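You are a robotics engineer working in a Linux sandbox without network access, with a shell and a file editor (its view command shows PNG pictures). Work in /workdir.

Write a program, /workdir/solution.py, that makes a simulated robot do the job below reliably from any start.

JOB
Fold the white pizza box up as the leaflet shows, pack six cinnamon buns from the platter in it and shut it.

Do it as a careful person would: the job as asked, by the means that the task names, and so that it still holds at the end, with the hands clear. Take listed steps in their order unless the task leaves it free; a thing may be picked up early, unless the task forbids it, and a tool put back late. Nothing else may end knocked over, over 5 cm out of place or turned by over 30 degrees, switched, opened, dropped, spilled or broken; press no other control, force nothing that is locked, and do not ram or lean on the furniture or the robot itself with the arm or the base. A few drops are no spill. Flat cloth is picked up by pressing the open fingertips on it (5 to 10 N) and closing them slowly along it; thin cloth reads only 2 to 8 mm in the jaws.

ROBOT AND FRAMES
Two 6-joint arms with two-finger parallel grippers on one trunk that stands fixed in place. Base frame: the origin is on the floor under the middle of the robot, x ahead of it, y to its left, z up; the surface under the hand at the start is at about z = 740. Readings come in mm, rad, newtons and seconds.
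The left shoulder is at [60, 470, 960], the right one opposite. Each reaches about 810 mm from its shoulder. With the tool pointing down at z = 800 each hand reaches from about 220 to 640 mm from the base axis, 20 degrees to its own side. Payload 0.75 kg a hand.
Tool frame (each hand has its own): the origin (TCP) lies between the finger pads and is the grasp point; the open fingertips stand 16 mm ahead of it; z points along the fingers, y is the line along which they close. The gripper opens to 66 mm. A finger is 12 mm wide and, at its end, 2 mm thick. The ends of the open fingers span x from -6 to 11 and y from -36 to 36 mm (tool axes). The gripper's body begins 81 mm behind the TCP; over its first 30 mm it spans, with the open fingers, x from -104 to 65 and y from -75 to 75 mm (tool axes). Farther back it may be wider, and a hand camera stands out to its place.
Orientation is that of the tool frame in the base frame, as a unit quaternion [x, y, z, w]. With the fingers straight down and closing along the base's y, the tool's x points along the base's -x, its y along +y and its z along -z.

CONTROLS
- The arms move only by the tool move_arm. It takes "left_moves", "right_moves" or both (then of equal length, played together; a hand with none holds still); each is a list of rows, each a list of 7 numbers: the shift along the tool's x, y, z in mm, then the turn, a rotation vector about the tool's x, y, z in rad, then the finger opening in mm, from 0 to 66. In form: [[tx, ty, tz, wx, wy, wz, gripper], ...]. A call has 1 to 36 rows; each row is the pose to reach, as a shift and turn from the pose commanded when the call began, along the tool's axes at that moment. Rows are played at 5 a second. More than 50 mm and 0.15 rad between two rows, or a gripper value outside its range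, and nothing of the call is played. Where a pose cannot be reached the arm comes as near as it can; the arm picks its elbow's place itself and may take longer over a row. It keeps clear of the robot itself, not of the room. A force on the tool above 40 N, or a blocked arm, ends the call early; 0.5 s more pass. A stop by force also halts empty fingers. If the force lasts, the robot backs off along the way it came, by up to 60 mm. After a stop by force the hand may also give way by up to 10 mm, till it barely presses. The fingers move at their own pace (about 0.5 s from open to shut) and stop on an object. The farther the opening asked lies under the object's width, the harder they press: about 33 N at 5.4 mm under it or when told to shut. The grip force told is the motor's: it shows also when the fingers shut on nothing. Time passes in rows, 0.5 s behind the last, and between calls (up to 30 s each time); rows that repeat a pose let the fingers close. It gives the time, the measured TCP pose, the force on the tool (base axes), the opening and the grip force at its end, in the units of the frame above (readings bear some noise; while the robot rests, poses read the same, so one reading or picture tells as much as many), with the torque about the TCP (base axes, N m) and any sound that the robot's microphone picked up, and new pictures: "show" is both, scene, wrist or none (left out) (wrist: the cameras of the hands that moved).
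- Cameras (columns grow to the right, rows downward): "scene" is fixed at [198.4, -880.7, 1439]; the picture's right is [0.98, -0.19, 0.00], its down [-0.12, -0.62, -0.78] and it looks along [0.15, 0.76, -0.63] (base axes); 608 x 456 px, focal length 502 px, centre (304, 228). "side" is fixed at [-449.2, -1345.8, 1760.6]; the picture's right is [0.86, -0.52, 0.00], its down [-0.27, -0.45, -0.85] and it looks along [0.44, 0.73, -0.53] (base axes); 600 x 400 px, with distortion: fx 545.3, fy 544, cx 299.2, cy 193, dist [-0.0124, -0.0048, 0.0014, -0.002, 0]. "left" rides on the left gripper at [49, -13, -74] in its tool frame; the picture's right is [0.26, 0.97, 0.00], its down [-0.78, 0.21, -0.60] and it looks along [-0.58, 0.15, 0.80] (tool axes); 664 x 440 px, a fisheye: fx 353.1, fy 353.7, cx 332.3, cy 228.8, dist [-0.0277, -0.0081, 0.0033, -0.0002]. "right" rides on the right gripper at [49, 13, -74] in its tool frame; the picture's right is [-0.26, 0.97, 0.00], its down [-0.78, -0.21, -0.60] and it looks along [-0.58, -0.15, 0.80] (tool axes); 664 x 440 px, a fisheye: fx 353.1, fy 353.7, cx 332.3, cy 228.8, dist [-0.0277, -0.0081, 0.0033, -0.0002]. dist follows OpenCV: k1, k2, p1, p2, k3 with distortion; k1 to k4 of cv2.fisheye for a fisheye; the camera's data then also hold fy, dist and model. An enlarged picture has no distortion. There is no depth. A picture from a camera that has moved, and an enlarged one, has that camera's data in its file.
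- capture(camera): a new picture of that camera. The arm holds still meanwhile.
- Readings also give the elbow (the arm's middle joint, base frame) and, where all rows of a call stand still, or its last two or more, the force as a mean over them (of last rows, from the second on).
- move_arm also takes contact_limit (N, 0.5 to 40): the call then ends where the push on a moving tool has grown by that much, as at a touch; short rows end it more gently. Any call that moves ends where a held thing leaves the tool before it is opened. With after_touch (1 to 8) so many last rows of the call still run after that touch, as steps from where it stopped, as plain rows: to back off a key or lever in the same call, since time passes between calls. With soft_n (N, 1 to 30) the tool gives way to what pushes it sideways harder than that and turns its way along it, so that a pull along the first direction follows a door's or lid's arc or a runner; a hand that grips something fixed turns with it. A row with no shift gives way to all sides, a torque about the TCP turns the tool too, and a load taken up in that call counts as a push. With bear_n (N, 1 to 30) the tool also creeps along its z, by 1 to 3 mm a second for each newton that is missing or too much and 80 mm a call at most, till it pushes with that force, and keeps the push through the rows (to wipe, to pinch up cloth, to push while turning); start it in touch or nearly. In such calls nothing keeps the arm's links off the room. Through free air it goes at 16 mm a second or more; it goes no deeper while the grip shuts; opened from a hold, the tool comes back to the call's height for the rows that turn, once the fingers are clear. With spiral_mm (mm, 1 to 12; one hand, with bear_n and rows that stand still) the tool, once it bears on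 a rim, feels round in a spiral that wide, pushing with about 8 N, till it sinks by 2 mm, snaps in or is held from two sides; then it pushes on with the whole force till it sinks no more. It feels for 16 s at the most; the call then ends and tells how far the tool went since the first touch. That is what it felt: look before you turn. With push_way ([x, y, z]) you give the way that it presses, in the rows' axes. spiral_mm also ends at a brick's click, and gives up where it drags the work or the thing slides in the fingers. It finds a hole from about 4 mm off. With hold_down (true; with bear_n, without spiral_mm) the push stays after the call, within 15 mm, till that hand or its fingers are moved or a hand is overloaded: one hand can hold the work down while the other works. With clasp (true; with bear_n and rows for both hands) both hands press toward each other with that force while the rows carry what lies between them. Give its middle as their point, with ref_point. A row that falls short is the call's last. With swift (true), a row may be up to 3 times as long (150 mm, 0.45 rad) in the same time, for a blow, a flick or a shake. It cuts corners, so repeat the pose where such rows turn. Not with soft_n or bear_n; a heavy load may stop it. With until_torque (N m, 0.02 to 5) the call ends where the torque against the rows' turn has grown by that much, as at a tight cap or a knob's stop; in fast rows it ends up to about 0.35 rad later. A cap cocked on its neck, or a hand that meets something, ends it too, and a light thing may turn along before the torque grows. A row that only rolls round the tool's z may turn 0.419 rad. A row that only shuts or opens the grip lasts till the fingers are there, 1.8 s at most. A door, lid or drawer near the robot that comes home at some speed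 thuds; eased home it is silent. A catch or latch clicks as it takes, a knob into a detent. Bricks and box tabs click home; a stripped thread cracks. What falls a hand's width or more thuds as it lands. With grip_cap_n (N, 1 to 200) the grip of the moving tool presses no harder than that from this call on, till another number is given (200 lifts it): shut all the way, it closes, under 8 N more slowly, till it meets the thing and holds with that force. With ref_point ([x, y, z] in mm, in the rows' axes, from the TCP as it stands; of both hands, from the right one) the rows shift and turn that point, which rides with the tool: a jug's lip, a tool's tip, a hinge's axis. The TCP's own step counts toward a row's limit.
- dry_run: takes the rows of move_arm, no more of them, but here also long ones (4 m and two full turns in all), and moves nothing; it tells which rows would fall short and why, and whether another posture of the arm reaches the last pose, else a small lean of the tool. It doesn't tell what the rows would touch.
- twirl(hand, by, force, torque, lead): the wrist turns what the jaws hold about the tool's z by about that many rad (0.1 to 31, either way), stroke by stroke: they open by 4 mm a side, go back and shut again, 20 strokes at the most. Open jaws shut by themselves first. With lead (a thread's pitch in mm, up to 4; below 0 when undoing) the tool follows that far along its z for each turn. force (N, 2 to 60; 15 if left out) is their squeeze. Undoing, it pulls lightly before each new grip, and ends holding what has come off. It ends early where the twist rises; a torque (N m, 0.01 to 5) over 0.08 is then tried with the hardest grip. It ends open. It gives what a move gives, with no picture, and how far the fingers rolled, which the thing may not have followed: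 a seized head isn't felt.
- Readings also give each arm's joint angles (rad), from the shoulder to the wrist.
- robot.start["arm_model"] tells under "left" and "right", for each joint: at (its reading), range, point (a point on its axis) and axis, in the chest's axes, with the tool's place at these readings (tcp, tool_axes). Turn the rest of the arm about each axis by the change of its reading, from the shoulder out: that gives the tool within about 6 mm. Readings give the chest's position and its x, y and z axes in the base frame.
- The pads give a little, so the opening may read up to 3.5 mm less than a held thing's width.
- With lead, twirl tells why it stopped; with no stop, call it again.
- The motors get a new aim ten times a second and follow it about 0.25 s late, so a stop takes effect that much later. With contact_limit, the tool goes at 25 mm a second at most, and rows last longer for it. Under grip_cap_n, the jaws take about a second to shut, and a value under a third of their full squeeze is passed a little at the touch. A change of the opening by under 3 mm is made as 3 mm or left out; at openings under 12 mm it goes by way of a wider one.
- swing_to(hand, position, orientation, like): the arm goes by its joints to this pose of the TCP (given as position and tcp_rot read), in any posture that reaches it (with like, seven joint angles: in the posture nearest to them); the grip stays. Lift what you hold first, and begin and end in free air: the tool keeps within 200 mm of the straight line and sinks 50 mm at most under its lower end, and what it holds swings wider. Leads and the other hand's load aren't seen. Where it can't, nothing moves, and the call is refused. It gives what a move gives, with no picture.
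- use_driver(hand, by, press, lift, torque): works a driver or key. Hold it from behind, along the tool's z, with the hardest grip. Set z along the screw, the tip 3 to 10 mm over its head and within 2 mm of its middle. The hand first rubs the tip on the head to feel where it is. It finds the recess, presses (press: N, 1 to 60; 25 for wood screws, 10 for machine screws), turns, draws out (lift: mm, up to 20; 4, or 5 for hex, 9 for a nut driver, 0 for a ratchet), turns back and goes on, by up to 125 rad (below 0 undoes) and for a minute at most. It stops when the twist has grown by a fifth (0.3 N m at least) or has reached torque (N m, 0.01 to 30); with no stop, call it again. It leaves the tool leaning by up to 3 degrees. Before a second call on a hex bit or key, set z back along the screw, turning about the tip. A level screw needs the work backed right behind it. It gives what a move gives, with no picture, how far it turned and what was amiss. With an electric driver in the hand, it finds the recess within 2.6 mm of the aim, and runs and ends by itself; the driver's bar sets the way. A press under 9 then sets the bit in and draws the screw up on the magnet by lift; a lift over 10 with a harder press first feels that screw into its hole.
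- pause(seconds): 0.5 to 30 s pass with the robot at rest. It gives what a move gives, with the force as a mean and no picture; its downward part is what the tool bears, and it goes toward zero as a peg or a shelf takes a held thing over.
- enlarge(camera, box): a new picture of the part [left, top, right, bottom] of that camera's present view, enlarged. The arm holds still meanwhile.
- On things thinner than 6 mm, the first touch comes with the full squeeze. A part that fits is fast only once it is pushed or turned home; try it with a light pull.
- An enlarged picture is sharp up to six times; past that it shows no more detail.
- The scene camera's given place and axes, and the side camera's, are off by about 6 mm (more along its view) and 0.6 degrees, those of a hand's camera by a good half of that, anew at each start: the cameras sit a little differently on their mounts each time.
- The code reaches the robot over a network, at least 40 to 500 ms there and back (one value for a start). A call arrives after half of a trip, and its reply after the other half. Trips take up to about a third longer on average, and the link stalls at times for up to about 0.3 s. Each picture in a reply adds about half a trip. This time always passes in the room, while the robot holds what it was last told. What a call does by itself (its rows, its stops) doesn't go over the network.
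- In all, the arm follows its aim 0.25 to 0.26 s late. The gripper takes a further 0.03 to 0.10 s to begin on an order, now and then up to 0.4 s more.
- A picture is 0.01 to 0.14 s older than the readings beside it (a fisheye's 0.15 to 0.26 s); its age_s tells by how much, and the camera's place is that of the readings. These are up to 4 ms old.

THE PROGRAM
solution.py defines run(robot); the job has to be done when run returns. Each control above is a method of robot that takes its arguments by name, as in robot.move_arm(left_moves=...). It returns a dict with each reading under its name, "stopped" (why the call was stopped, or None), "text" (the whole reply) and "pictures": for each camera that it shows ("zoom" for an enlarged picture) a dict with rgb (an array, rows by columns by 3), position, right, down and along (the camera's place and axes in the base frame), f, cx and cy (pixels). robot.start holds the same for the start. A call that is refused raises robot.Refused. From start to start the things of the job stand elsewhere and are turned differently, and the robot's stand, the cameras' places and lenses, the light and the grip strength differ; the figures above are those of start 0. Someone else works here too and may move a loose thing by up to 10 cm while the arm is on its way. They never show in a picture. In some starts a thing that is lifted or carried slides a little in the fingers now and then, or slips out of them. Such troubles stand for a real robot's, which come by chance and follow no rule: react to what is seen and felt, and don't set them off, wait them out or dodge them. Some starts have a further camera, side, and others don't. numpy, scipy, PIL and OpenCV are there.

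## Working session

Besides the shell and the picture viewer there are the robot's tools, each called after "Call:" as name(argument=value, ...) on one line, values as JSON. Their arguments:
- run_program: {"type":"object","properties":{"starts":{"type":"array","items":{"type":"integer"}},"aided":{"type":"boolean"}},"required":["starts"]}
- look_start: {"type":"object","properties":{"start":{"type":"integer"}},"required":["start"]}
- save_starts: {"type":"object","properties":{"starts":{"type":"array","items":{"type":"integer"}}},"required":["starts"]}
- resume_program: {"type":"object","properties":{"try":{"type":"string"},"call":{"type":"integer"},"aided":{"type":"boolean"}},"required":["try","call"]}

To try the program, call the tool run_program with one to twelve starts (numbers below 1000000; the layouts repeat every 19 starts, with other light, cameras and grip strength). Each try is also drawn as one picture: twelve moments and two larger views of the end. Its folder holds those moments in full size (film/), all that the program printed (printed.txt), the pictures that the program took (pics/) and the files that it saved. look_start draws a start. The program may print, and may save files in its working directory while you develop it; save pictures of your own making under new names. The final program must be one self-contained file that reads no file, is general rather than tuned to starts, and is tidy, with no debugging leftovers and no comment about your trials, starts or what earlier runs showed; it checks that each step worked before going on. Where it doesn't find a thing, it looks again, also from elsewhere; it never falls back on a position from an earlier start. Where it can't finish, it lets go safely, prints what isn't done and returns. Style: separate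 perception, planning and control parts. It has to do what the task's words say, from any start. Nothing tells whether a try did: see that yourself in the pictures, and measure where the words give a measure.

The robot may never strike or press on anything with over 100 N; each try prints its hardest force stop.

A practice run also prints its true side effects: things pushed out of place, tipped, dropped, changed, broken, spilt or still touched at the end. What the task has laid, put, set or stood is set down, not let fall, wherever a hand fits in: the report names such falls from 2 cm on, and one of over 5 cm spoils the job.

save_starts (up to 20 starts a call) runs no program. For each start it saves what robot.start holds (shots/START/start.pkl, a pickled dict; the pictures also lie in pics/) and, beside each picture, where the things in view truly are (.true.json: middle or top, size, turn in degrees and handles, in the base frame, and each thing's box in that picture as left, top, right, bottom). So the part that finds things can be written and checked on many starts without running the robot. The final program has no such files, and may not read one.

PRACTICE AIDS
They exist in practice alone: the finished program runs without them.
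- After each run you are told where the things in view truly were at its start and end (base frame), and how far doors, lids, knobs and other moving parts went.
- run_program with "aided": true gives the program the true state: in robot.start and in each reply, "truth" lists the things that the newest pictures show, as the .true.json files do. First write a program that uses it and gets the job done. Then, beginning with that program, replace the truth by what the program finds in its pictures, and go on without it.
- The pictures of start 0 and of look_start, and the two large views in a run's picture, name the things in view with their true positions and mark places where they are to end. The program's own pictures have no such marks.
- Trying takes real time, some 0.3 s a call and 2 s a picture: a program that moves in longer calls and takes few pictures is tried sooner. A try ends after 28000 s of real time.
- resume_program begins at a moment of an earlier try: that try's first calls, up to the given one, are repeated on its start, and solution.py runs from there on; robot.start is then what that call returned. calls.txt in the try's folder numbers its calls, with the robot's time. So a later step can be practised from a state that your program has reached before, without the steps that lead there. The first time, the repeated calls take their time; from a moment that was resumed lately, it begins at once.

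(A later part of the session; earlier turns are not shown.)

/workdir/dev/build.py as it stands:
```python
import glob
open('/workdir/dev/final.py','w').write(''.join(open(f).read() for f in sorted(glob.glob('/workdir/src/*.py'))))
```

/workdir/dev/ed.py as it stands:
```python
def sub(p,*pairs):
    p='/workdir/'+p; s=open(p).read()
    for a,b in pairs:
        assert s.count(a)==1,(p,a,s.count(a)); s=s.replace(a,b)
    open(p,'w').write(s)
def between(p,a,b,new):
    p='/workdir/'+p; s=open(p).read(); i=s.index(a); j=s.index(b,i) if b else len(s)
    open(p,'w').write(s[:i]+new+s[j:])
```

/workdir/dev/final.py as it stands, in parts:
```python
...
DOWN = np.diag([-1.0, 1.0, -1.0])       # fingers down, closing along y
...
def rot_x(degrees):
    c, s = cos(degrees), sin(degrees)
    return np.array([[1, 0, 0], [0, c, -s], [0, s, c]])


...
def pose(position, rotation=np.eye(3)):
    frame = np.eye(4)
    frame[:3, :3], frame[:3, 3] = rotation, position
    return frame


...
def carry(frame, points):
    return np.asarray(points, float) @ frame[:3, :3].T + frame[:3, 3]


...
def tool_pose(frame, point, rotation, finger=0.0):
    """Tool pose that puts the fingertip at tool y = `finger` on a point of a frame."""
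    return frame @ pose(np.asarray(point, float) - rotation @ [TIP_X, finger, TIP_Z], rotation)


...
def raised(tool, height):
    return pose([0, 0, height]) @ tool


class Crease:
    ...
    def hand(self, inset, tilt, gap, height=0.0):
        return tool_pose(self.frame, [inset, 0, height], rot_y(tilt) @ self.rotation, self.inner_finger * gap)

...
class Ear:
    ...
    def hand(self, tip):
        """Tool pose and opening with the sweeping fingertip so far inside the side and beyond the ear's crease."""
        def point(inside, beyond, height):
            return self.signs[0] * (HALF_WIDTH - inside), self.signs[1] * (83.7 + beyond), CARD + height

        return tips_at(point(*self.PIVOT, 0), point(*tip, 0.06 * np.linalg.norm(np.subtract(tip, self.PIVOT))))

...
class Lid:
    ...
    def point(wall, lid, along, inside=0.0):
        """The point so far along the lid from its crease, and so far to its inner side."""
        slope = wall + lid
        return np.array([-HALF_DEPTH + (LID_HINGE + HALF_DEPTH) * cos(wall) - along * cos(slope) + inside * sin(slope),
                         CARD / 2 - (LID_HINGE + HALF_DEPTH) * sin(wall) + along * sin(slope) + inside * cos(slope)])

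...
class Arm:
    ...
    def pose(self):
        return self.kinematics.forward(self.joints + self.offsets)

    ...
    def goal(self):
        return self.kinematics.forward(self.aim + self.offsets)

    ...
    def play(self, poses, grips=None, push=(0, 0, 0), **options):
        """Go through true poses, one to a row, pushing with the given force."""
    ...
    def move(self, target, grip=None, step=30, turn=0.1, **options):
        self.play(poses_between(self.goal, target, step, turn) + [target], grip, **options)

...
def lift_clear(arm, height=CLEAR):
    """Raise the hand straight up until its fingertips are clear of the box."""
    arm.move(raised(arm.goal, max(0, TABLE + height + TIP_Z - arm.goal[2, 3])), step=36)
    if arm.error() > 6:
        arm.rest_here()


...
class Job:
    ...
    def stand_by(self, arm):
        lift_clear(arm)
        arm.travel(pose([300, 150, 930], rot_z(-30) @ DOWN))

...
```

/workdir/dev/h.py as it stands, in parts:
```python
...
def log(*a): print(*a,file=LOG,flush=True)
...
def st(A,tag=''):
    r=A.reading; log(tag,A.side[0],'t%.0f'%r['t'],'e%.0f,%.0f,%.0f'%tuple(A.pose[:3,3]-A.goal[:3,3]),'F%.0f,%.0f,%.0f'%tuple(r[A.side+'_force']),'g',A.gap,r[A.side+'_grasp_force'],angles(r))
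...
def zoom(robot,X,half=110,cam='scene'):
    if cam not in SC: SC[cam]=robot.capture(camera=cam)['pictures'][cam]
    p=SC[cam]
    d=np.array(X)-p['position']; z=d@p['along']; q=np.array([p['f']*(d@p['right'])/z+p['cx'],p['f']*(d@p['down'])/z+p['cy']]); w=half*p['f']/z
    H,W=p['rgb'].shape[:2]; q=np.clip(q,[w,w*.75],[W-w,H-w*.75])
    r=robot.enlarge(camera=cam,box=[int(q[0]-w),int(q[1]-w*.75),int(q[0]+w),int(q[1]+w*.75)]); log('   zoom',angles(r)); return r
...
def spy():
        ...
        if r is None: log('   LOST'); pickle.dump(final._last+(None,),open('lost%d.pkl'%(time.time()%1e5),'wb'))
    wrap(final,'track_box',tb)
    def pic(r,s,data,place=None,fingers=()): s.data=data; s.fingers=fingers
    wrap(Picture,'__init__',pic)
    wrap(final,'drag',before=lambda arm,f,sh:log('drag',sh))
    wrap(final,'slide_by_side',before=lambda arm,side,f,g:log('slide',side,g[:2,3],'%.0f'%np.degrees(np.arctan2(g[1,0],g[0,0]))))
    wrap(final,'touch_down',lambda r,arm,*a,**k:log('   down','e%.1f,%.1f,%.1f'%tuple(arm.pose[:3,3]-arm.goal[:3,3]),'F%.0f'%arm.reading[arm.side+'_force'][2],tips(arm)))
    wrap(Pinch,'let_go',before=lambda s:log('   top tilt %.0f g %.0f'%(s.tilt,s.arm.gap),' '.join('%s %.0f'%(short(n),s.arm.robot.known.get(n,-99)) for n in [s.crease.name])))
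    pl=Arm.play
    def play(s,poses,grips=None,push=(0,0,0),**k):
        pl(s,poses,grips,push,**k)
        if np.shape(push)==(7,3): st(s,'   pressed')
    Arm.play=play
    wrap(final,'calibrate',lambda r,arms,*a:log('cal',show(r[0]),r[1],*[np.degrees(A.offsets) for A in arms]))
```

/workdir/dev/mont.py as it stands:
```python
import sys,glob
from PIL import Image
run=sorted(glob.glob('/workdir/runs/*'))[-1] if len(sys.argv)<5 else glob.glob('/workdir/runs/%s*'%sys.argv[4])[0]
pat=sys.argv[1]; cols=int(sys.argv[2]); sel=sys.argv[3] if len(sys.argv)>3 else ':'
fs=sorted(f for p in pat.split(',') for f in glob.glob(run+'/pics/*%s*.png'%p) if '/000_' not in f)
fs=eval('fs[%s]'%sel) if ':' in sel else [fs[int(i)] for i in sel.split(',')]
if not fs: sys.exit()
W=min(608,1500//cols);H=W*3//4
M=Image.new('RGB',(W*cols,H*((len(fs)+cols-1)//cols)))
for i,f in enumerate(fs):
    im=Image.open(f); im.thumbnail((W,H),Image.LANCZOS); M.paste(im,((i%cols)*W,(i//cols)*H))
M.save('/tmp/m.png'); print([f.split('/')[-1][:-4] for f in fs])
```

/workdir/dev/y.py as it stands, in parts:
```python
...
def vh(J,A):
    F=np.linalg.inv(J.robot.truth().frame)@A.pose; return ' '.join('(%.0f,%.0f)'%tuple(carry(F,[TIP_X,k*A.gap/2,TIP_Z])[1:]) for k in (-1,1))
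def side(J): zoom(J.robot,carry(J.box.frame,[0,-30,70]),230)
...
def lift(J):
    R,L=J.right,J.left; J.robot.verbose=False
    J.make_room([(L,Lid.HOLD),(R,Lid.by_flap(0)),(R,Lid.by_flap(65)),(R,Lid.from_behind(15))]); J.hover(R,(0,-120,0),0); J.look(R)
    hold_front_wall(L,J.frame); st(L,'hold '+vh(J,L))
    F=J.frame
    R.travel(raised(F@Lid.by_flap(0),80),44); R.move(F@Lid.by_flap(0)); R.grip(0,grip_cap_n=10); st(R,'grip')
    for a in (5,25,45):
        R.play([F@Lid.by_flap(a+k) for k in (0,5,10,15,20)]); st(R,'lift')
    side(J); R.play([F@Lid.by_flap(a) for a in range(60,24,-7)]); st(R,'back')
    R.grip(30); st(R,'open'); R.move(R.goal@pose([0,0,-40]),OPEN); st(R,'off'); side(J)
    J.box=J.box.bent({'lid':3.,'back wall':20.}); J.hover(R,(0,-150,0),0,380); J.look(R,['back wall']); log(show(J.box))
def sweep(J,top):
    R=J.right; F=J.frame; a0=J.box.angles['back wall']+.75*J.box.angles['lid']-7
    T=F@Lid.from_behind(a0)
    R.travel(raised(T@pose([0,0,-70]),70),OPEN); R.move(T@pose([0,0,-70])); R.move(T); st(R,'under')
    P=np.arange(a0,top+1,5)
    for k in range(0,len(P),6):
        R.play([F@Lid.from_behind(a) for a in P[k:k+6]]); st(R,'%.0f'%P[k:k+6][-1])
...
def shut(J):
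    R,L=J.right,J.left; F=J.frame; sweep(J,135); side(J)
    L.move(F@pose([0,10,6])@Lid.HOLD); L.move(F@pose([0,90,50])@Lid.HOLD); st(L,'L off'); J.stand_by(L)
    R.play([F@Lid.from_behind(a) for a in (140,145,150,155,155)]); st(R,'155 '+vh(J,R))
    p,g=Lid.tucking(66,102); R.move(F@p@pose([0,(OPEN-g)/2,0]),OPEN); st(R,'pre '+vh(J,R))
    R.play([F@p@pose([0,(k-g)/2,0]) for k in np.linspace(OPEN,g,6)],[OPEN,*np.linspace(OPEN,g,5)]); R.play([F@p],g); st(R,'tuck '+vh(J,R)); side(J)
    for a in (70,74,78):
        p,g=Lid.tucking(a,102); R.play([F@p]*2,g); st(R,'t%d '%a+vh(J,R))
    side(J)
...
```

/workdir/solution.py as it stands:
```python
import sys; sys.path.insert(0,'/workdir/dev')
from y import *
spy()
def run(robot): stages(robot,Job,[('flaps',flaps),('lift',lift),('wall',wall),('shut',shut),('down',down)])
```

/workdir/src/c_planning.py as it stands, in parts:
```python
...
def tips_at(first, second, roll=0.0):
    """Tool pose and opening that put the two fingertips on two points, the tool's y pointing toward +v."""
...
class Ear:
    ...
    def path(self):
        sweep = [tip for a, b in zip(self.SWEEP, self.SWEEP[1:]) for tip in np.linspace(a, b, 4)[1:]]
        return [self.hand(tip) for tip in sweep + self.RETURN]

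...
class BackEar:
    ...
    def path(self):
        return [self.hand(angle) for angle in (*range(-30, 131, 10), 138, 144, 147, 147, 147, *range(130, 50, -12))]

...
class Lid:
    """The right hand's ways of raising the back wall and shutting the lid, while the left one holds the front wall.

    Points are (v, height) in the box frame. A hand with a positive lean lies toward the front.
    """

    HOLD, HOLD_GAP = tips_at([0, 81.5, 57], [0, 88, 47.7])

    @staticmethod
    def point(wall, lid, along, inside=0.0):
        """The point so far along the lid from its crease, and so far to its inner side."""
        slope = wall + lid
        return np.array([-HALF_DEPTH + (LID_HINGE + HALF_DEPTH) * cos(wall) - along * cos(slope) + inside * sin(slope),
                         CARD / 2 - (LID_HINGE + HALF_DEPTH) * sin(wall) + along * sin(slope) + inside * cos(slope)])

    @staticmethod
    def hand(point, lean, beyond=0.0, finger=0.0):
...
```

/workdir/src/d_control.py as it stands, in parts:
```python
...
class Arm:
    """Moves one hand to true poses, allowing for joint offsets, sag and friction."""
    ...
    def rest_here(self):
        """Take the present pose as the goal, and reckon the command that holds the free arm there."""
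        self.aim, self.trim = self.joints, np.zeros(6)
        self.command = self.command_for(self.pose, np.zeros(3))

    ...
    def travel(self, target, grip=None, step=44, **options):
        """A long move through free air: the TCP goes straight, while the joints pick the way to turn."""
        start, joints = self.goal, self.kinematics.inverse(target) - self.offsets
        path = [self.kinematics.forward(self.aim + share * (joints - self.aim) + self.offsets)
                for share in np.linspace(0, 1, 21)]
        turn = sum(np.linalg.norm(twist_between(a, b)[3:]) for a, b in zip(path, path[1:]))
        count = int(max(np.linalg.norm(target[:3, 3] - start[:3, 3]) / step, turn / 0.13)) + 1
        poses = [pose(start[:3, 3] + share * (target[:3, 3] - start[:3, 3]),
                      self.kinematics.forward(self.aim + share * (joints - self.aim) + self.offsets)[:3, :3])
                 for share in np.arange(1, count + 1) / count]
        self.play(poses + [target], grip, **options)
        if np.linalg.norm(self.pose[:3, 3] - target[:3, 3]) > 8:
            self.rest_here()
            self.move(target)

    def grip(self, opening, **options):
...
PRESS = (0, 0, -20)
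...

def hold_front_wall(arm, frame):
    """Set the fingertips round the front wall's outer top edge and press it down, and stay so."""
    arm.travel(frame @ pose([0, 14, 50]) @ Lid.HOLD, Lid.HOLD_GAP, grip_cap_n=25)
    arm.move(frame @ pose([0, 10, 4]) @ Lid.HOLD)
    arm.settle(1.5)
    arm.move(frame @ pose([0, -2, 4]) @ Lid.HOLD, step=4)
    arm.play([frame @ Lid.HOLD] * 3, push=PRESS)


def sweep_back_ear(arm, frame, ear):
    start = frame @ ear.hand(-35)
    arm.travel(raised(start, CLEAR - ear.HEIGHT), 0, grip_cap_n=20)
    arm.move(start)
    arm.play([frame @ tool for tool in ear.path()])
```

View /tmp/m.png

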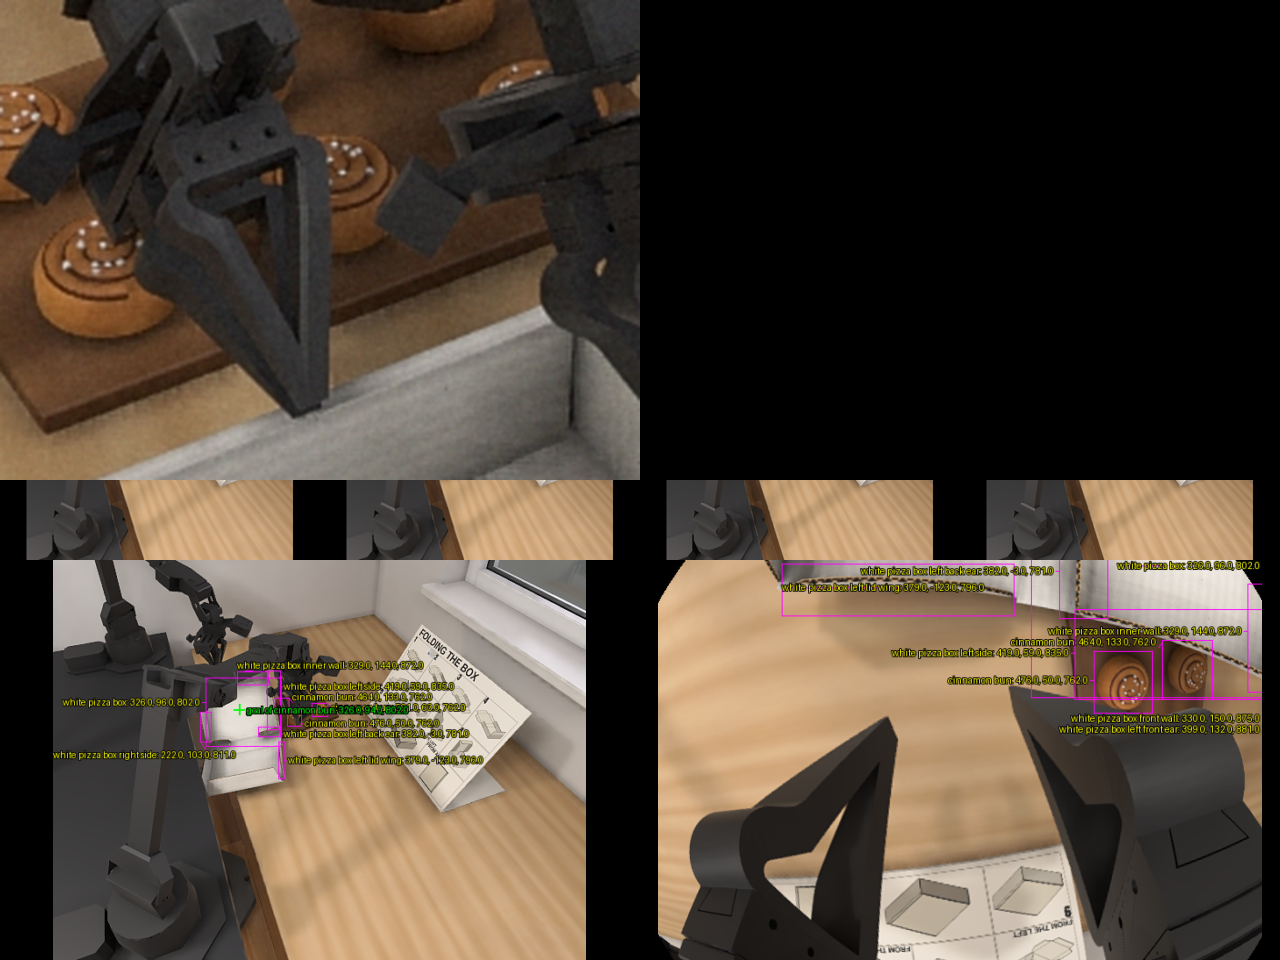

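```bash
cd /workdir && cat >> dev/y.py <<'E'
def peek(J):
    R,L=J.right,J.left; F=J.frame
    J.robot.enlarge(camera='left',box=[230,170,470,330])
    if 'side' in J.robot.start['pictures'] or True:
        with contextlib.suppress(Exception): zoom(J.robot,carry(F,[0,85,50]),50,'side')
    L.play([L.pose]*3); st(L,'eased '+vh(J,L)); J.robot.enlarge(camera='left',box=[230,170,470,330])
    L.move(raised(L.goal,8)); st(L,'up '+vh(J,L)); J.robot.enlarge(camera='left',box=[230,170,470,330])
    L.move(L.goal@pose([0,0,-15])); st(L,'back '+vh(J,L)); J.robot.enlarge(camera='left',box=[230,170,470,330])
E
sed -i "s/^def run.*/def run(robot): stages(robot,Job,[('lift',lift),('peek',peek)])/" solution.py
```

```text
(no output)
```

Call:
resume_program(try="063_start12", call=903, aided=true)

```text
start 12: the program ran to its end; ended at 1649 s after 10 calls; force stops 0; side effects: buns box roll is still touched; picture: runs/064_start12/film.png
truly, at the start (base frame, mm): white pizza box middle [437.0, -230.0, 741.0], turned -178.0 degrees; cinnamon bun middle [392.0, 38.0, 762.0], turned 165.0 degrees; white pizza box inside top [437.0, -231.0, 743.0], turned -178.0 degrees; cinnamon bun middle [561.0, 63.0, 762.0], turned 73.0 degrees; cinnamon bun middle [477.0, 50.0, 762.0], turned -61.0 degrees; cinnamon bun middle [548.0, 146.0, 762.0], turned 6.0 degrees; cinnamon bun middle [380.0, 121.0, 762.0], turned 98.0 degrees; cinnamon bun middle [464.0, 133.0, 762.0], turned -128.0 degrees; white pizza box right front ear middle [305.0, -122.0, 741.0], turned to -0.0 degrees (shut 90.0, open 0.0); white pizza box right side middle [309.0, -234.0, 741.0], turned to 0.0 degrees (shut 90.0, open 0.0); white pizza box front wall middle [433.0, -116.0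, 741.0], turned to -0.0 degrees (shut 90.0, open 0.0); white pizza box wall top middle [432.0, -86.0, 741.0], turned to -0.0 degrees (shut 90.0, open 0.0); white pizza box inner wall middle [431.0, -57.0, 741.0], turned to -0.0 degrees (shut 90.0, open 0.0); white pizza box right back ear middle [314.0, -347.0, 741.0], turned to 0.0 degrees (shut 90.0, open 0.0); white pizza box back wall middle [441.0, -343.0, 741.0], turned to -0.0 degrees (shut 90.0, open 0.0); platter middle [470.0, 92.0, 745.0], turned -82.0 degrees
truly, at the end (base frame, mm): white pizza box middle [429.0, -153.0, 756.0], turned -171.0 degrees; cinnamon bun middle [392.0, 38.0, 762.0], turned 165.0 degrees; white pizza box inside top [429.0, -155.0, 757.0], turned -171.0 degrees; cinnamon bun middle [561.0, 63.0, 762.0], turned 73.0 degrees; cinnamon bun middle [477.0, 50.0, 762.0], turned -61.0 degrees; cinnamon bun middle [548.0, 146.0, 762.0], turned 6.0 degrees; cinnamon bun middle [380.0, 121.0, 762.0], turned 98.0 degrees; cinnamon bun middle [464.0, 133.0, 762.0], turned -128.0 degrees; white pizza box wall top middle [418.0, -80.0, 822.0], turned to 88.1 degrees (shut 90.0, open 0.0); white pizza box front wall middle [416.0, -73.0, 796.0], turned to 89.5 degrees (shut 90.0, open 0.0); white pizza box inner wall middle [418.0, -80.0, 796.0], turned to 91.1 degrees (shut 90.0, open 0.0); white pizza box right front ear middle [345.0, -88.0, 796.0], turned to 89.6 degrees (shut 90.0, open 0.0); white pizza box left side middle [530.0, -141.0, 782.0], turned to 89.4 degrees (shut 90.0, open 0.0); white pizza box right side middle [329.0, -174.0, 783.0], turned to 89.4 degrees (shut 90.0, open 0.0); white pizza box left back ear middle [515.0, -229.0, 768.0], turned to 86.6 degrees (shut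 90.0, open 0.0); platter middle [470.0, 92.0, 745.0], turned -82.0 degrees
truly, parts that move: white pizza box right front ear turns from 90 (shut) to 0 (open) degrees: -0 at the start, -0 to 90.8 on the way, 89.6 at the end; white pizza box right side turns from 90 (shut) to 0 (open) degrees: 0 at the start, 0 to 89.4 on the way, 89.4 at the end; white pizza box front wall turns from 90 (shut) to 0 (open) degrees: -0 at the start, -0 to 90.5 on the way, 89.5 at the end; white pizza box wall top turns from 90 (shut) to 0 (open) degrees: -0 at the start, -0 to 92 on the way, 88.1 at the end; white pizza box inner wall turns from 90 (shut) to 0 (open) degrees: -0 at the start, -0 to 95.3 on the way, 91.1 at the end; white pizza box right back ear turns from 90 (shut) to 0 (open) degrees: 0 at the start, 0 to 85.5 on the way, 85.5 at the end; white pizza box back wall turns from 90 (shut) to 0 (open) degrees: -0 at the start, -0 to -0 on the way, -0 at the end; white pizza box right lid wing turns from 90 (shut) to 0 (open) degrees: 89.9 at the start, 89.9 to 89.9 on the way, 89.9 at the end
```

```bash
cd /workdir && dev/M 20 | cut -c1-200; python3 dev/mont.py zoom 3
```

```text
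runs/064_start12
== peek
   zoom [431 -171 742 9 t0] iw 88 lbe 87 wt 92
eased (66,82) (72,72) l t1644 e3,-4,14 F-1,0,-4 g 11.6 0.0 [434 -170 749 9 t5] iw 88 lbe 87 wt 91
up (64,87) (71,78) l t1645 e1,-3,12 F9,-10,-7 g 11.6 0.1 [432 -168 752 9 t7] iw 89 lbe 87 rbe 86 wt 90
back (62,94) (68,84) l t1647 e0,-4,11 F10,-12,-7 g 11.6 0.0 [429 -154 756 9 t9] lbe 87 
CKPT peek call 913 t1649 real 15 [429 -153 756 9 t9] lbe 87 
['986_zoom', '988_zoom', '990_zoom', '992_zoom', '994_zoom']
```

View /tmp/m.png

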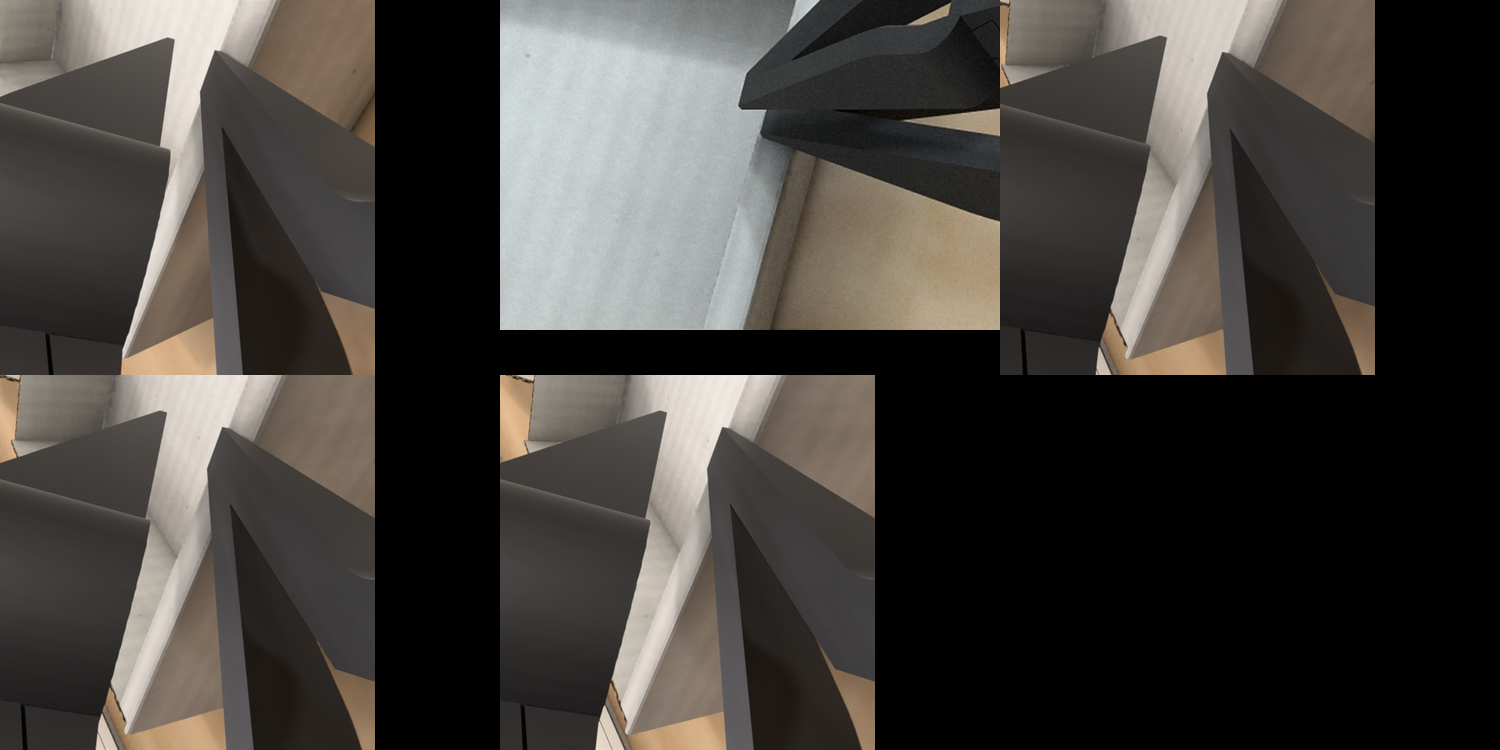

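```bash
cd /workdir
python3 - <<'E'
import sys; sys.path.insert(0,'dev')
from ed import *
sub('src/c_planning.py',('''    HOLD, HOLD_GAP = tips_at([0, 81.5, 57], [0, 88, 47.7])

''',''),('''DRAG = ''','''ON_RIDGE = tool_pose(np.eye(4), [0, 66, 57], rot_x(-56) @ DOWN)     # the closed fingers lie across the front wall
DRAG = '''))
between('src/d_control.py','def hold_front_wall','def sweep_back_ear','''def hold_front_wall(arm, frame):
    """Lay the closed fingers across the front wall and press it down, and stay so."""
    arm.travel(raised(frame @ ON_RIDGE, 45), 0, grip_cap_n=20)
    arm.move(frame @ ON_RIDGE, step=15)
    arm.play([frame @ ON_RIDGE] * 2, push=PRESS)


''')
sub('src/d_control.py',('''        if np.linalg.norm(self.pose[:3, 3] - target[:3, 3]) > 8:
            self.rest_here()
            self.move(target)
''','''        miss = np.linalg.norm(self.pose[:3, 3] - target[:3, 3])
        if miss > 3:
            self.rest_here()
        if miss > 8:
            self.move(target)
'''))
sub('dev/y.py',('(L,Lid.HOLD)','(L,ON_RIDGE)'),('''L.move(F@pose([0,10,6])@Lid.HOLD); L.move(F@pose([0,90,50])@Lid.HOLD); st(L,'L off'); J.stand_by(L)''',
'''L.move(F@pose([0,4,10])@ON_RIDGE,step=5); st(L,'L up'); L.move(F@pose([0,90,50])@ON_RIDGE); st(L,'L off')'''))
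sub('dev/h.py',('''    pl=Arm.play
''','''    rh=Arm.rest_here
    def rest(s):
        if hasattr(s,'aim'): log('   rezero',s.side[0],'%.0f,%.0f,%.0f'%tuple(s.pose[:3,3]-s.goal[:3,3]))
        rh(s)
    Arm.rest_here=rest
    pl=Arm.play
'''))
E
python3 dev/build.py
sed -i "s/^def run.*/def run(robot): stages(robot,Job,[('flaps',flaps),('lift',lift),('wall',wall),('shut',shut),('down',down)])/" solution.py
```

```text
(no output)
```

Call:
resume_program(try="061_start12", call=877, aided=true)

```text
start 12: the program ran to its end; ended at 1697 s after 61 calls; force stops 1, the hardest at 40 N; side effects: buns board was pushed out of place; buns box lid is still touched; buns box flap is still touched; picture: runs/065_start12/film.png
truly, at the start (base frame, mm): white pizza box middle [437.0, -230.0, 741.0], turned -178.0 degrees; cinnamon bun middle [392.0, 38.0, 762.0], turned 165.0 degrees; white pizza box inside top [437.0, -231.0, 743.0], turned -178.0 degrees; cinnamon bun middle [561.0, 63.0, 762.0], turned 73.0 degrees; cinnamon bun middle [477.0, 50.0, 762.0], turned -61.0 degrees; cinnamon bun middle [548.0, 146.0, 762.0], turned 6.0 degrees; cinnamon bun middle [380.0, 121.0, 762.0], turned 98.0 degrees; cinnamon bun middle [464.0, 133.0, 762.0], turned -128.0 degrees; white pizza box right front ear middle [305.0, -122.0, 741.0], turned to -0.0 degrees (shut 90.0, open 0.0); white pizza box right side middle [309.0, -234.0, 741.0], turned to 0.0 degrees (shut 90.0, open 0.0); white pizza box front wall middle [433.0, -116.0, 741.0], turned to -0.0 degrees (shut 90.0, open 0.0); white pizza box wall top middle [432.0, -86.0, 741.0], turned to -0.0 degrees (shut 90.0, open 0.0); white pizza box inner wall middle [431.0, -57.0, 741.0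], turned to -0.0 degrees (shut 90.0, open 0.0); white pizza box right back ear middle [314.0, -347.0, 741.0], turned to 0.0 degrees (shut 90.0, open 0.0); white pizza box back wall middle [441.0, -343.0, 741.0], turned to -0.0 degrees (shut 90.0, open 0.0); platter middle [470.0, 92.0, 745.0], turned -82.0 degrees
truly, at the end (base frame, mm): white pizza box middle [430.0, -48.0, 742.0], turned -172.0 degrees; cinnamon bun middle [391.0, 77.0, 762.0], turned 165.0 degrees; white pizza box inside top [431.0, -50.0, 743.0], turned -172.0 degrees; cinnamon bun middle [559.0, 100.0, 762.0], turned 72.0 degrees; cinnamon bun middle [475.0, 89.0, 762.0], turned -61.0 degrees; cinnamon bun middle [548.0, 183.0, 762.0], turned 5.0 degrees; cinnamon bun middle [379.0, 161.0, 762.0], turned 98.0 degrees; cinnamon bun middle [464.0, 172.0, 762.0], turned -128.0 degrees; white pizza box lid middle [444.0, -153.0, 875.0], turned to 9.2 degrees (shut 90.0, open 0.0); white pizza box lid flap middle [442.0, -138.0, 952.0], turned to 103.2 degrees (shut 90.0, open 0.0); white pizza box wall top middle [419.0, 35.0, 795.0], turned to 83.8 degrees (shut 90.0, open 0.0); white pizza box left lid wing middle [538.0, -120.0, 880.0], turned to 88.5 degrees (shut 90.0, open 0.0); white pizza box inner wall middle [420.0, 31.0, 769.0], turned to 95.4 degrees (shut 90.0, open 0.0); white pizza box front wall middle [419.0, 38.0, 768.0], turned to 89.5 degrees (shut 90.0, open 0.0); white pizza box right lid wing middle [346.0, -146.0, 880.0], turned to 89.8 degrees (shut 90.0, open 0.0); white pizza box back wall middle [443.0, -140.0, 768.0], turned to 76.0 degrees (shut 90.0, open 0.0)
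truly, parts that move: white pizza box right front ear turns from 90 (shut) to 0 (open) degrees: -0 at the start, -0 to 90.5 on the way, 89.6 at the end; white pizza box right side turns from 90 (shut) to 0 (open) degrees: 0 at the start, 0 to 89 on the way, 89 at the end; white pizza box front wall turns from 90 (shut) to 0 (open) degrees: -0 at the start, -0 to 90.5 on the way, 89.5 at the end; white pizza box wall top turns from 90 (shut) to 0 (open) degrees: -0 at the start, -0 to 84.6 on the way, 83.8 at the end; white pizza box inner wall turns from 90 (shut) to 0 (open) degrees: -0 at the start, -0 to 95.4 on the way, 95.4 at the end; white pizza box right back ear turns from 90 (shut) to 0 (open) degrees: 0 at the start, 0 to 85.1 on the way, 85.1 at the end; white pizza box back wall turns from 90 (shut) to 0 (open) degrees: -0 at the start, -0 to 87.8 on the way, 76 at the end; white pizza box right lid wing turns from 90 (shut) to 0 (open) degrees: 89.9 at the start, 89.8 to 89.9 on the way, 89.8 at the end
```

```bash
cd /workdir && dev/M 60 | sed -E 's/ (lbe|rbe|llw|rlw|iw|wt|rfe) (8[0-9]|9[0-9])//g' | cut -c1-160; python3 dev/mont.py zoom 3 4:
```

```text
runs/065_start12
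== lift
   rezero r -1,1,4
look 880 r t1604 [433 -172 9] d2,-5,-0 z-0.1 a-0.0,-0.0 
   rezero l -2,-2,3
hold (60,55) (60,55) l t1611 e-0,-2,-2 F-2,4,23 g 0.0 0.2 [433 -172 741 9 t0] 
grip r t1619 e-1,2,-1 F-2,1,5 g 2.2 11.7 [433 -172 741 9 t0] lf 89 
lift r t1620 e-0,2,-2 F-0,0,-8 g 2.2 11.4 [433 -172 742 9 t0] l 11 lf 77 
lift r t1622 e-0,-0,-3 F-8,-3,-3 g 2.2 11.2 [433 -172 742 9 t0] l 11 lf 70 
lift r t1624 e-0,-1,-1 F-10,-9,-3 g 2.2 10.9 [433 -172 742 9 t0] l 11 lf 62 
   zoom [433 -172 742 9 t0] l 11 lf 62 
back r t1627 e0,2,1 F-0,2,3 g 2.2 11.0 [433 -172 742 9 t0] lf 79 
open r t1628 e-0,1,0 F-4,0,-0 g 30.4 0.1 [433 -172 741 9 t0] lf 79 
off r t1630 e1,0,0 F1,-0,-6 g 66.0 0.0 [433 -172 741 9 t0] lf 79 
   zoom [433 -172 741 9 t0] lf 79 
look 898 r t1633 [433 -172 9] d2,-4,-0 z0.0 a0.0,0.0 
[435.2 -176.4 8.9] bw 16 lf 78 
CKPT lift call 899 t1636 real 48 [433 -172 741 9 t0] 
== wall
under r t1642 e1,1,0 F4,-1,4 g 66.0 0.1 [433 -172 741 9 t0] lf 92 
34 r t1644 e2,-0,1 F12,-2,-4 g 66.0 0.0 [433 -172 742 9 t0] l 2 lf 92 
64 r t1646 e0,-1,1 F-2,-2,-6 g 66.0 0.1 [433 -172 742 9 t0] l 9 lf 92 
94 r t1648 e1,-0,1 F-12,-8,-3 g 66.0 0.0 [433 -172 742 9 t0] l 10 lf 92 
124 r t1650 e3,-2,2 F-10,-10,-1 g 66.0 0.2 [433 -172 741 9 t0] l 31 lf 92 
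   zoom [433 -172 741 9 t0] l 32 lf 92 
back r t1653 e2,-2,2 F-8,1,1 g 66.0 0.0 [433 -172 741 9 t0] l 11 lf 92 
   zoom [433 -173 741 9 t0] lf 73 
look 914 r t1660 [433 -173 9] d2,-4,-0 z-0.1 a0.0,-0.0 
[435.2 -176.8 8.8] bw 37 fw 91 l 12 lf 73 
CKPT wall call 915 t1663 real 37 [433 -173 741 9 t0] lf 73 
== shut
under r t1668 e1,0,1 F3,-1,5 g 66.0 0.0 [433 -173 741 9 t0] l 11 lf 98 
64 r t1670 e1,1,1 F-2,-0,-6 g 66.0 0.0 [433 -173 741 9 t0] l 13 lf 92 
94 r t1672 e0,-1,1 F-11,-8,-2 g 66.0 0.0 [433 -173 741 9 t0] l 19 lf 92 
124 r t1674 e2,-2,2 F-10,-9,-1 g 66.0 0.0 [433 -173 741 9 t0] l 31 lf 92 
134 r t1675 e2,-1,2 F-10,-9,1 g 66.0 0.1 [433 -173 741 9 t0] l 42 lf 92 
   zoom [433 -173 742 9 t0] l 42 lf 92 
L up l t1678 e-1,-1,-0 F5,-9,-7 g 0.6 0.1 [419 -91 742 8 t0] bw 75 l 26 lf 92 
L off l t1679 e2,-1,0 F8,-9,-6 g 0.6 0.1 [419 -91 742 8 t0] l 26 lf 92 
155 (-63,119) (3,118) r t1681 e4,-4,7 F-8,-10,7 g 66.0 0.3 [420 -90 741 8 t0] l 23 lf 109 
pre (-50,112) (10,85) r t1683 e-1,2,3 F-11,-16,1 g 66.0 0.0 [417 -94 741 9 t0] bw 88 l 43 lf 100 
tuck (-55,120) (-14,101) r t1686 e1,-1,10 F4,6,3 g 46.0 8.5 [419 -95 741 9 t0] bw 87 l 34 lf 99 
   zoom [419 -95 741 9 t0] bw 87 l 34 lf 99 
t70 (-52,118) (-13,96) r t1688 e3,-1,16 F-8,-12,14 g 45.6 10.5 [420 -94 741 9 t0] bw 85 l 39 lf 99 
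t74 (-52,115) (-12,91) r t1689 e3,-3,22 F-11,-13,16 g 46.0 11.9 [420 -94 741 9 t0] bw 83 l 45 lf 99 
t78 (-51,115) (-12,91) r t1690 e4,-5,32 F-11,-12,16 g 46.0 11.7 [420 -94 741 9 t0] bw 83 l 45 lf 99 
   zoom [420 -94 741 9 t0] bw 83 l 45 lf 99 
CKPT shut call 935 t1692 real 45 [420 -94 741 9 t0] bw 83 l 45 lf 99 
== down
  . 936 r t1695 F5,-5,31 g 56.0 12.7   [428 -73 741 10 t0] lf 94 
upright r t1695 e20,-20,51 F5,-5,31 g 56.0 12.7 [428 -73 741 10 t0] lf 94 
  . 937 r t1696 F6,3,1 g 53.6 2.0 stopped in row 2 (right hand): the force on the tool passed its limit at 40 N (the readings are from  [431 -60 742 9
final.Stopped: stopped in row 2 (right hand): the force on the tool passed its limit at 40 N (the readings are from after the stop); the commanded pos
   zoom [431 -52 742 8 t0] l 9 lf 102 
['972_zoom', '976_zoom', '988_zoom', '992_zoom']
```

View /tmp/m.png

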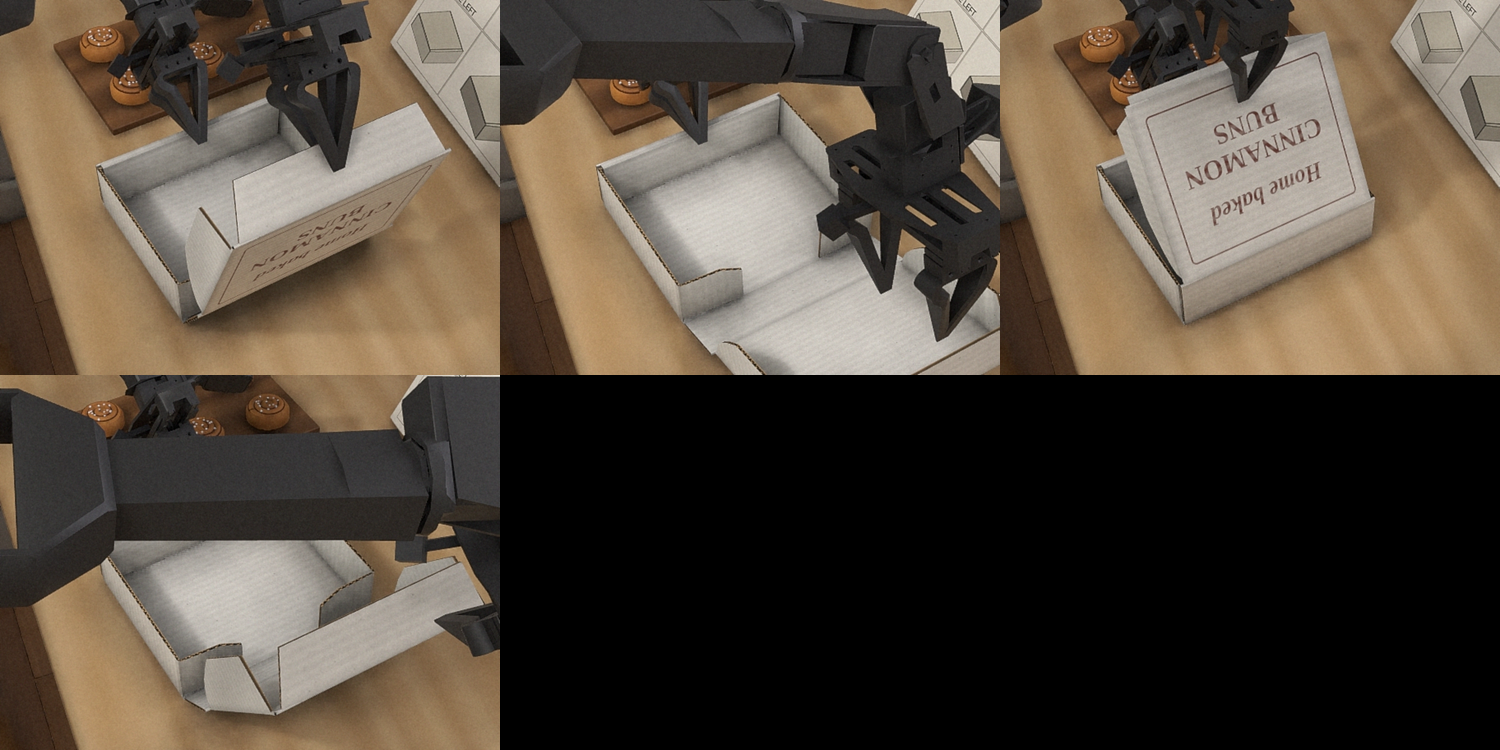

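```bash
cd /workdir
cat >> dev/y.py <<'E'
def onlid(a,along=128,lean=-8): return Lid.hand(Lid.point(90,a,along,-1.4),lean)
def shut(J):
    R,L=J.right,J.left; F=J.frame
    H=tool_pose(np.eye(4),[0,71,56],rot_x(-48)@DOWN); L.move(F@H,push=(0,0,-14),turn=.04); st(L,'hold '+vh(J,L))
    sweep(J,122)
    G=np.linspace(OPEN,0,8)
    R.play([F@Lid.hand(Lid.point(90,32,134,-1.4),0,0,-g/2) for g in G[1:]]+[F@Lid.hand(Lid.point(90,32,134,-1.4),0)],G); st(R,'closed')
    R.play([F@onlid(a) for a in (36,41,46,51,56,60,60)]); st(R,'60 '+vh(J,R)); side(J)
    for a in (64,68,72,76,80):
        R.play([F@onlid(a-2),F@onlid(a),F@onlid(a)]); st(R,'%d '%a+vh(J,R))
        if a==72: zoom(J.robot,carry(F,[0,70,70]),140,'side')
    side(J)
    L.move(F@pose([0,14,4])@H,step=4); L.move(F@pose([0,90,50])@H); st(L,'L off')
def down(J):
    R=J.right; F=J.frame; J.robot.verbose=True
    for a in (83,86,89):
        R.play([F@onlid(a)]*2)
    R.play([F@onlid(90)]*3,push=(0,0,-8)); st(R,'down '+vh(J,R)); side(J)
    R.move(raised(R.goal,12),step=2); st(R,'ease')
    R.move(raised(R.goal,30),step=4); st(R,'ease')
    lift_clear(R,190); J.robot.pause(seconds=3); side(J)
E
sed -i "s/^def run.*/def run(robot): stages(robot,Job,[('wall',wall),('shut',shut),('down',down)])/" solution.py
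```

```text
(no output)
```

Call:
resume_program(try="065_start12", call=915, aided=true)

```text
start 12: the program ran to its end; ended at 1691 s after 19 calls; force stops 1, the hardest at 40 N; side effects: buns box lid is still touched; buns box flap is still touched; picture: runs/066_start12/film.png
truly, at the start (base frame, mm): white pizza box middle [437.0, -230.0, 741.0], turned -178.0 degrees; cinnamon bun middle [392.0, 38.0, 762.0], turned 165.0 degrees; white pizza box inside top [437.0, -231.0, 743.0], turned -178.0 degrees; cinnamon bun middle [561.0, 63.0, 762.0], turned 73.0 degrees; cinnamon bun middle [477.0, 50.0, 762.0], turned -61.0 degrees; cinnamon bun middle [548.0, 146.0, 762.0], turned 6.0 degrees; cinnamon bun middle [380.0, 121.0, 762.0], turned 98.0 degrees; cinnamon bun middle [464.0, 133.0, 762.0], turned -128.0 degrees; white pizza box right front ear middle [305.0, -122.0, 741.0], turned to -0.0 degrees (shut 90.0, open 0.0); white pizza box right side middle [309.0, -234.0, 741.0], turned to 0.0 degrees (shut 90.0, open 0.0); white pizza box front wall middle [433.0, -116.0, 741.0], turned to -0.0 degrees (shut 90.0, open 0.0); white pizza box wall top middle [432.0, -86.0, 741.0], turned to -0.0 degrees (shut 90.0, open 0.0); white pizza box inner wall middle [431.0, -57.0, 741.0], turned to -0.0 degrees (shut 90.0, open 0.0); white pizza box right back ear middle [314.0, -347.0, 741.0], turned to 0.0 degrees (shut 90.0, open 0.0); white pizza box back wall middle [441.0, -343.0, 741.0], turned to -0.0 degrees (shut 90.0, open 0.0); platter middle [470.0, 92.0, 745.0], turned -82.0 degrees
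truly, at the end (base frame, mm): white pizza box middle [435.0, -160.0, 741.0], turned -171.0 degrees; cinnamon bun middle [392.0, 38.0, 762.0], turned 165.0 degrees; white pizza box inside top [435.0, -162.0, 743.0], turned -171.0 degrees; cinnamon bun middle [561.0, 63.0, 762.0], turned 73.0 degrees; cinnamon bun middle [477.0, 50.0, 762.0], turned -61.0 degrees; cinnamon bun middle [548.0, 146.0, 762.0], turned 6.0 degrees; cinnamon bun middle [380.0, 121.0, 762.0], turned 98.0 degrees; cinnamon bun middle [464.0, 133.0, 762.0], turned -128.0 degrees; white pizza box wall top middle [421.0, -78.0, 795.0], turned to 83.7 degrees (shut 90.0, open 0.0); white pizza box lid flap middle [427.0, -114.0, 867.0], turned to 126.7 degrees (shut 90.0, open 0.0); white pizza box inner wall middle [422.0, -81.0, 769.0], turned to 95.4 degrees (shut 90.0, open 0.0); white pizza box front wall middle [421.0, -74.0, 768.0], turned to 89.5 degrees (shut 90.0, open 0.0); white pizza box lid middle [438.0, -179.0, 842.0], turned to 54.1 degrees (shut 90.0, open 0.0); white pizza box left lid wing middle [532.0, -149.0, 827.0], turned to 88.5 degrees (shut 90.0, open 0.0); white pizza box right lid wing middle [340.0, -180.0, 827.0], turned to 89.9 degrees (shut 90.0, open 0.0); white pizza box left side middle [536.0, -143.0, 768.0], turned to 89.0 degrees (shut 90.0, open 0.0)
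truly, parts that move: white pizza box right front ear turns from 90 (shut) to 0 (open) degrees: -0 at the start, -0 to 90.5 on the way, 89.7 at the end; white pizza box right side turns from 90 (shut) to 0 (open) degrees: 0 at the start, 0 to 89 on the way, 89 at the end; white pizza box front wall turns from 90 (shut) to 0 (open) degrees: -0 at the start, -0 to 90.5 on the way, 89.5 at the end; white pizza box wall top turns from 90 (shut) to 0 (open) degrees: -0 at the start, -0 to 84.6 on the way, 83.7 at the end; white pizza box inner wall turns from 90 (shut) to 0 (open) degrees: -0 at the start, -0 to 95.4 on the way, 95.4 at the end; white pizza box right back ear turns from 90 (shut) to 0 (open) degrees: 0 at the start, 0 to 85.7 on the way, 85.7 at the end; white pizza box back wall turns from 90 (shut) to 0 (open) degrees: -0 at the start, -0 to -0 on the way, -0 at the end; white pizza box right lid wing turns from 90 (shut) to 0 (open) degrees: 89.9 at the start, 89.9 to 89.9 on the way, 89.9 at the end
```

```bash
cd /workdir && dev/M 60 | sed -E 's/ (lbe|rbe|llw|rlw|iw|wt|rfe) (8[0-9]|9[0-9])//g' | cut -c1-160; python3 dev/mont.py zoom 3
```

```text
runs/066_start12
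== shut
hold (66,53) (66,53) l t1664 e-1,-0,-3 F-5,5,12 g 0.0 0.0 [433 -172 750 9 t6] lf 73 
under r t1670 e1,1,1 F2,-1,4 g 66.0 0.1 [432 -167 741 9 t0] l 11 lf 105 
64 r t1672 e1,1,1 F-1,-1,-7 g 66.0 0.1 [432 -167 742 9 t0] l 13 lf 92 
94 r t1674 e0,-1,1 F-10,-7,-2 g 66.0 0.0 [432 -167 741 9 t0] l 19 lf 92 
119 r t1676 e2,-2,2 F-10,-10,-1 g 66.0 0.1 [432 -167 741 9 t0] l 24 lf 92 
closed r t1678 e2,-2,6 F7,6,4 g 50.4 7.7 [432 -167 741 9 t0] l 19 lf 101 
60 (-37,124) (15,130) r t1681 e9,-17,6 F-8,-13,11 g 51.6 10.8 [435 -160 741 9 t0] l 38 lf 141 
   zoom [435 -160 741 9 t0] l 38 lf 141 
64 (-30,118) (27,125) r t1684 e8,-12,9 F-8,-10,13 g 57.4 12.4 [435 -160 741 9 t0] l 43 lf 136 
68 (-24,112) (39,120) r t1685 e7,-7,12 F-8,-11,14 g 63.0 11.5 [435 -160 741 9 t0] l 49 lf 130 
72 (-20,107) (46,116) r t1687 e6,-4,15 F-10,-10,18 g 66.0 9.9 [435 -160 741 9 t0] l 53 lf 127 
   zoom [435 -160 741 9 t0] l 54 lf 127 
76 (-19,106) (46,115) r t1689 e7,-6,23 F-1,-4,31 g 66.0 9.7 [435 -160 741 9 t0] l 54 lf 127 
  . 933 r t1690 F1,2,4 g 66.0 10.2 stopped in row 3 (right hand): the force on the tool passed its limit at 40 N (the readings are from  [435 -160 741
final.Stopped: stopped in row 3 (right hand): the force on the tool passed its limit at 40 N (the readings are from after the stop); the commanded pos
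   zoom [435 -160 741 9 t0] l 54 lf 127 
['1008_zoom', '1013_zoom', '1016_zoom']
```

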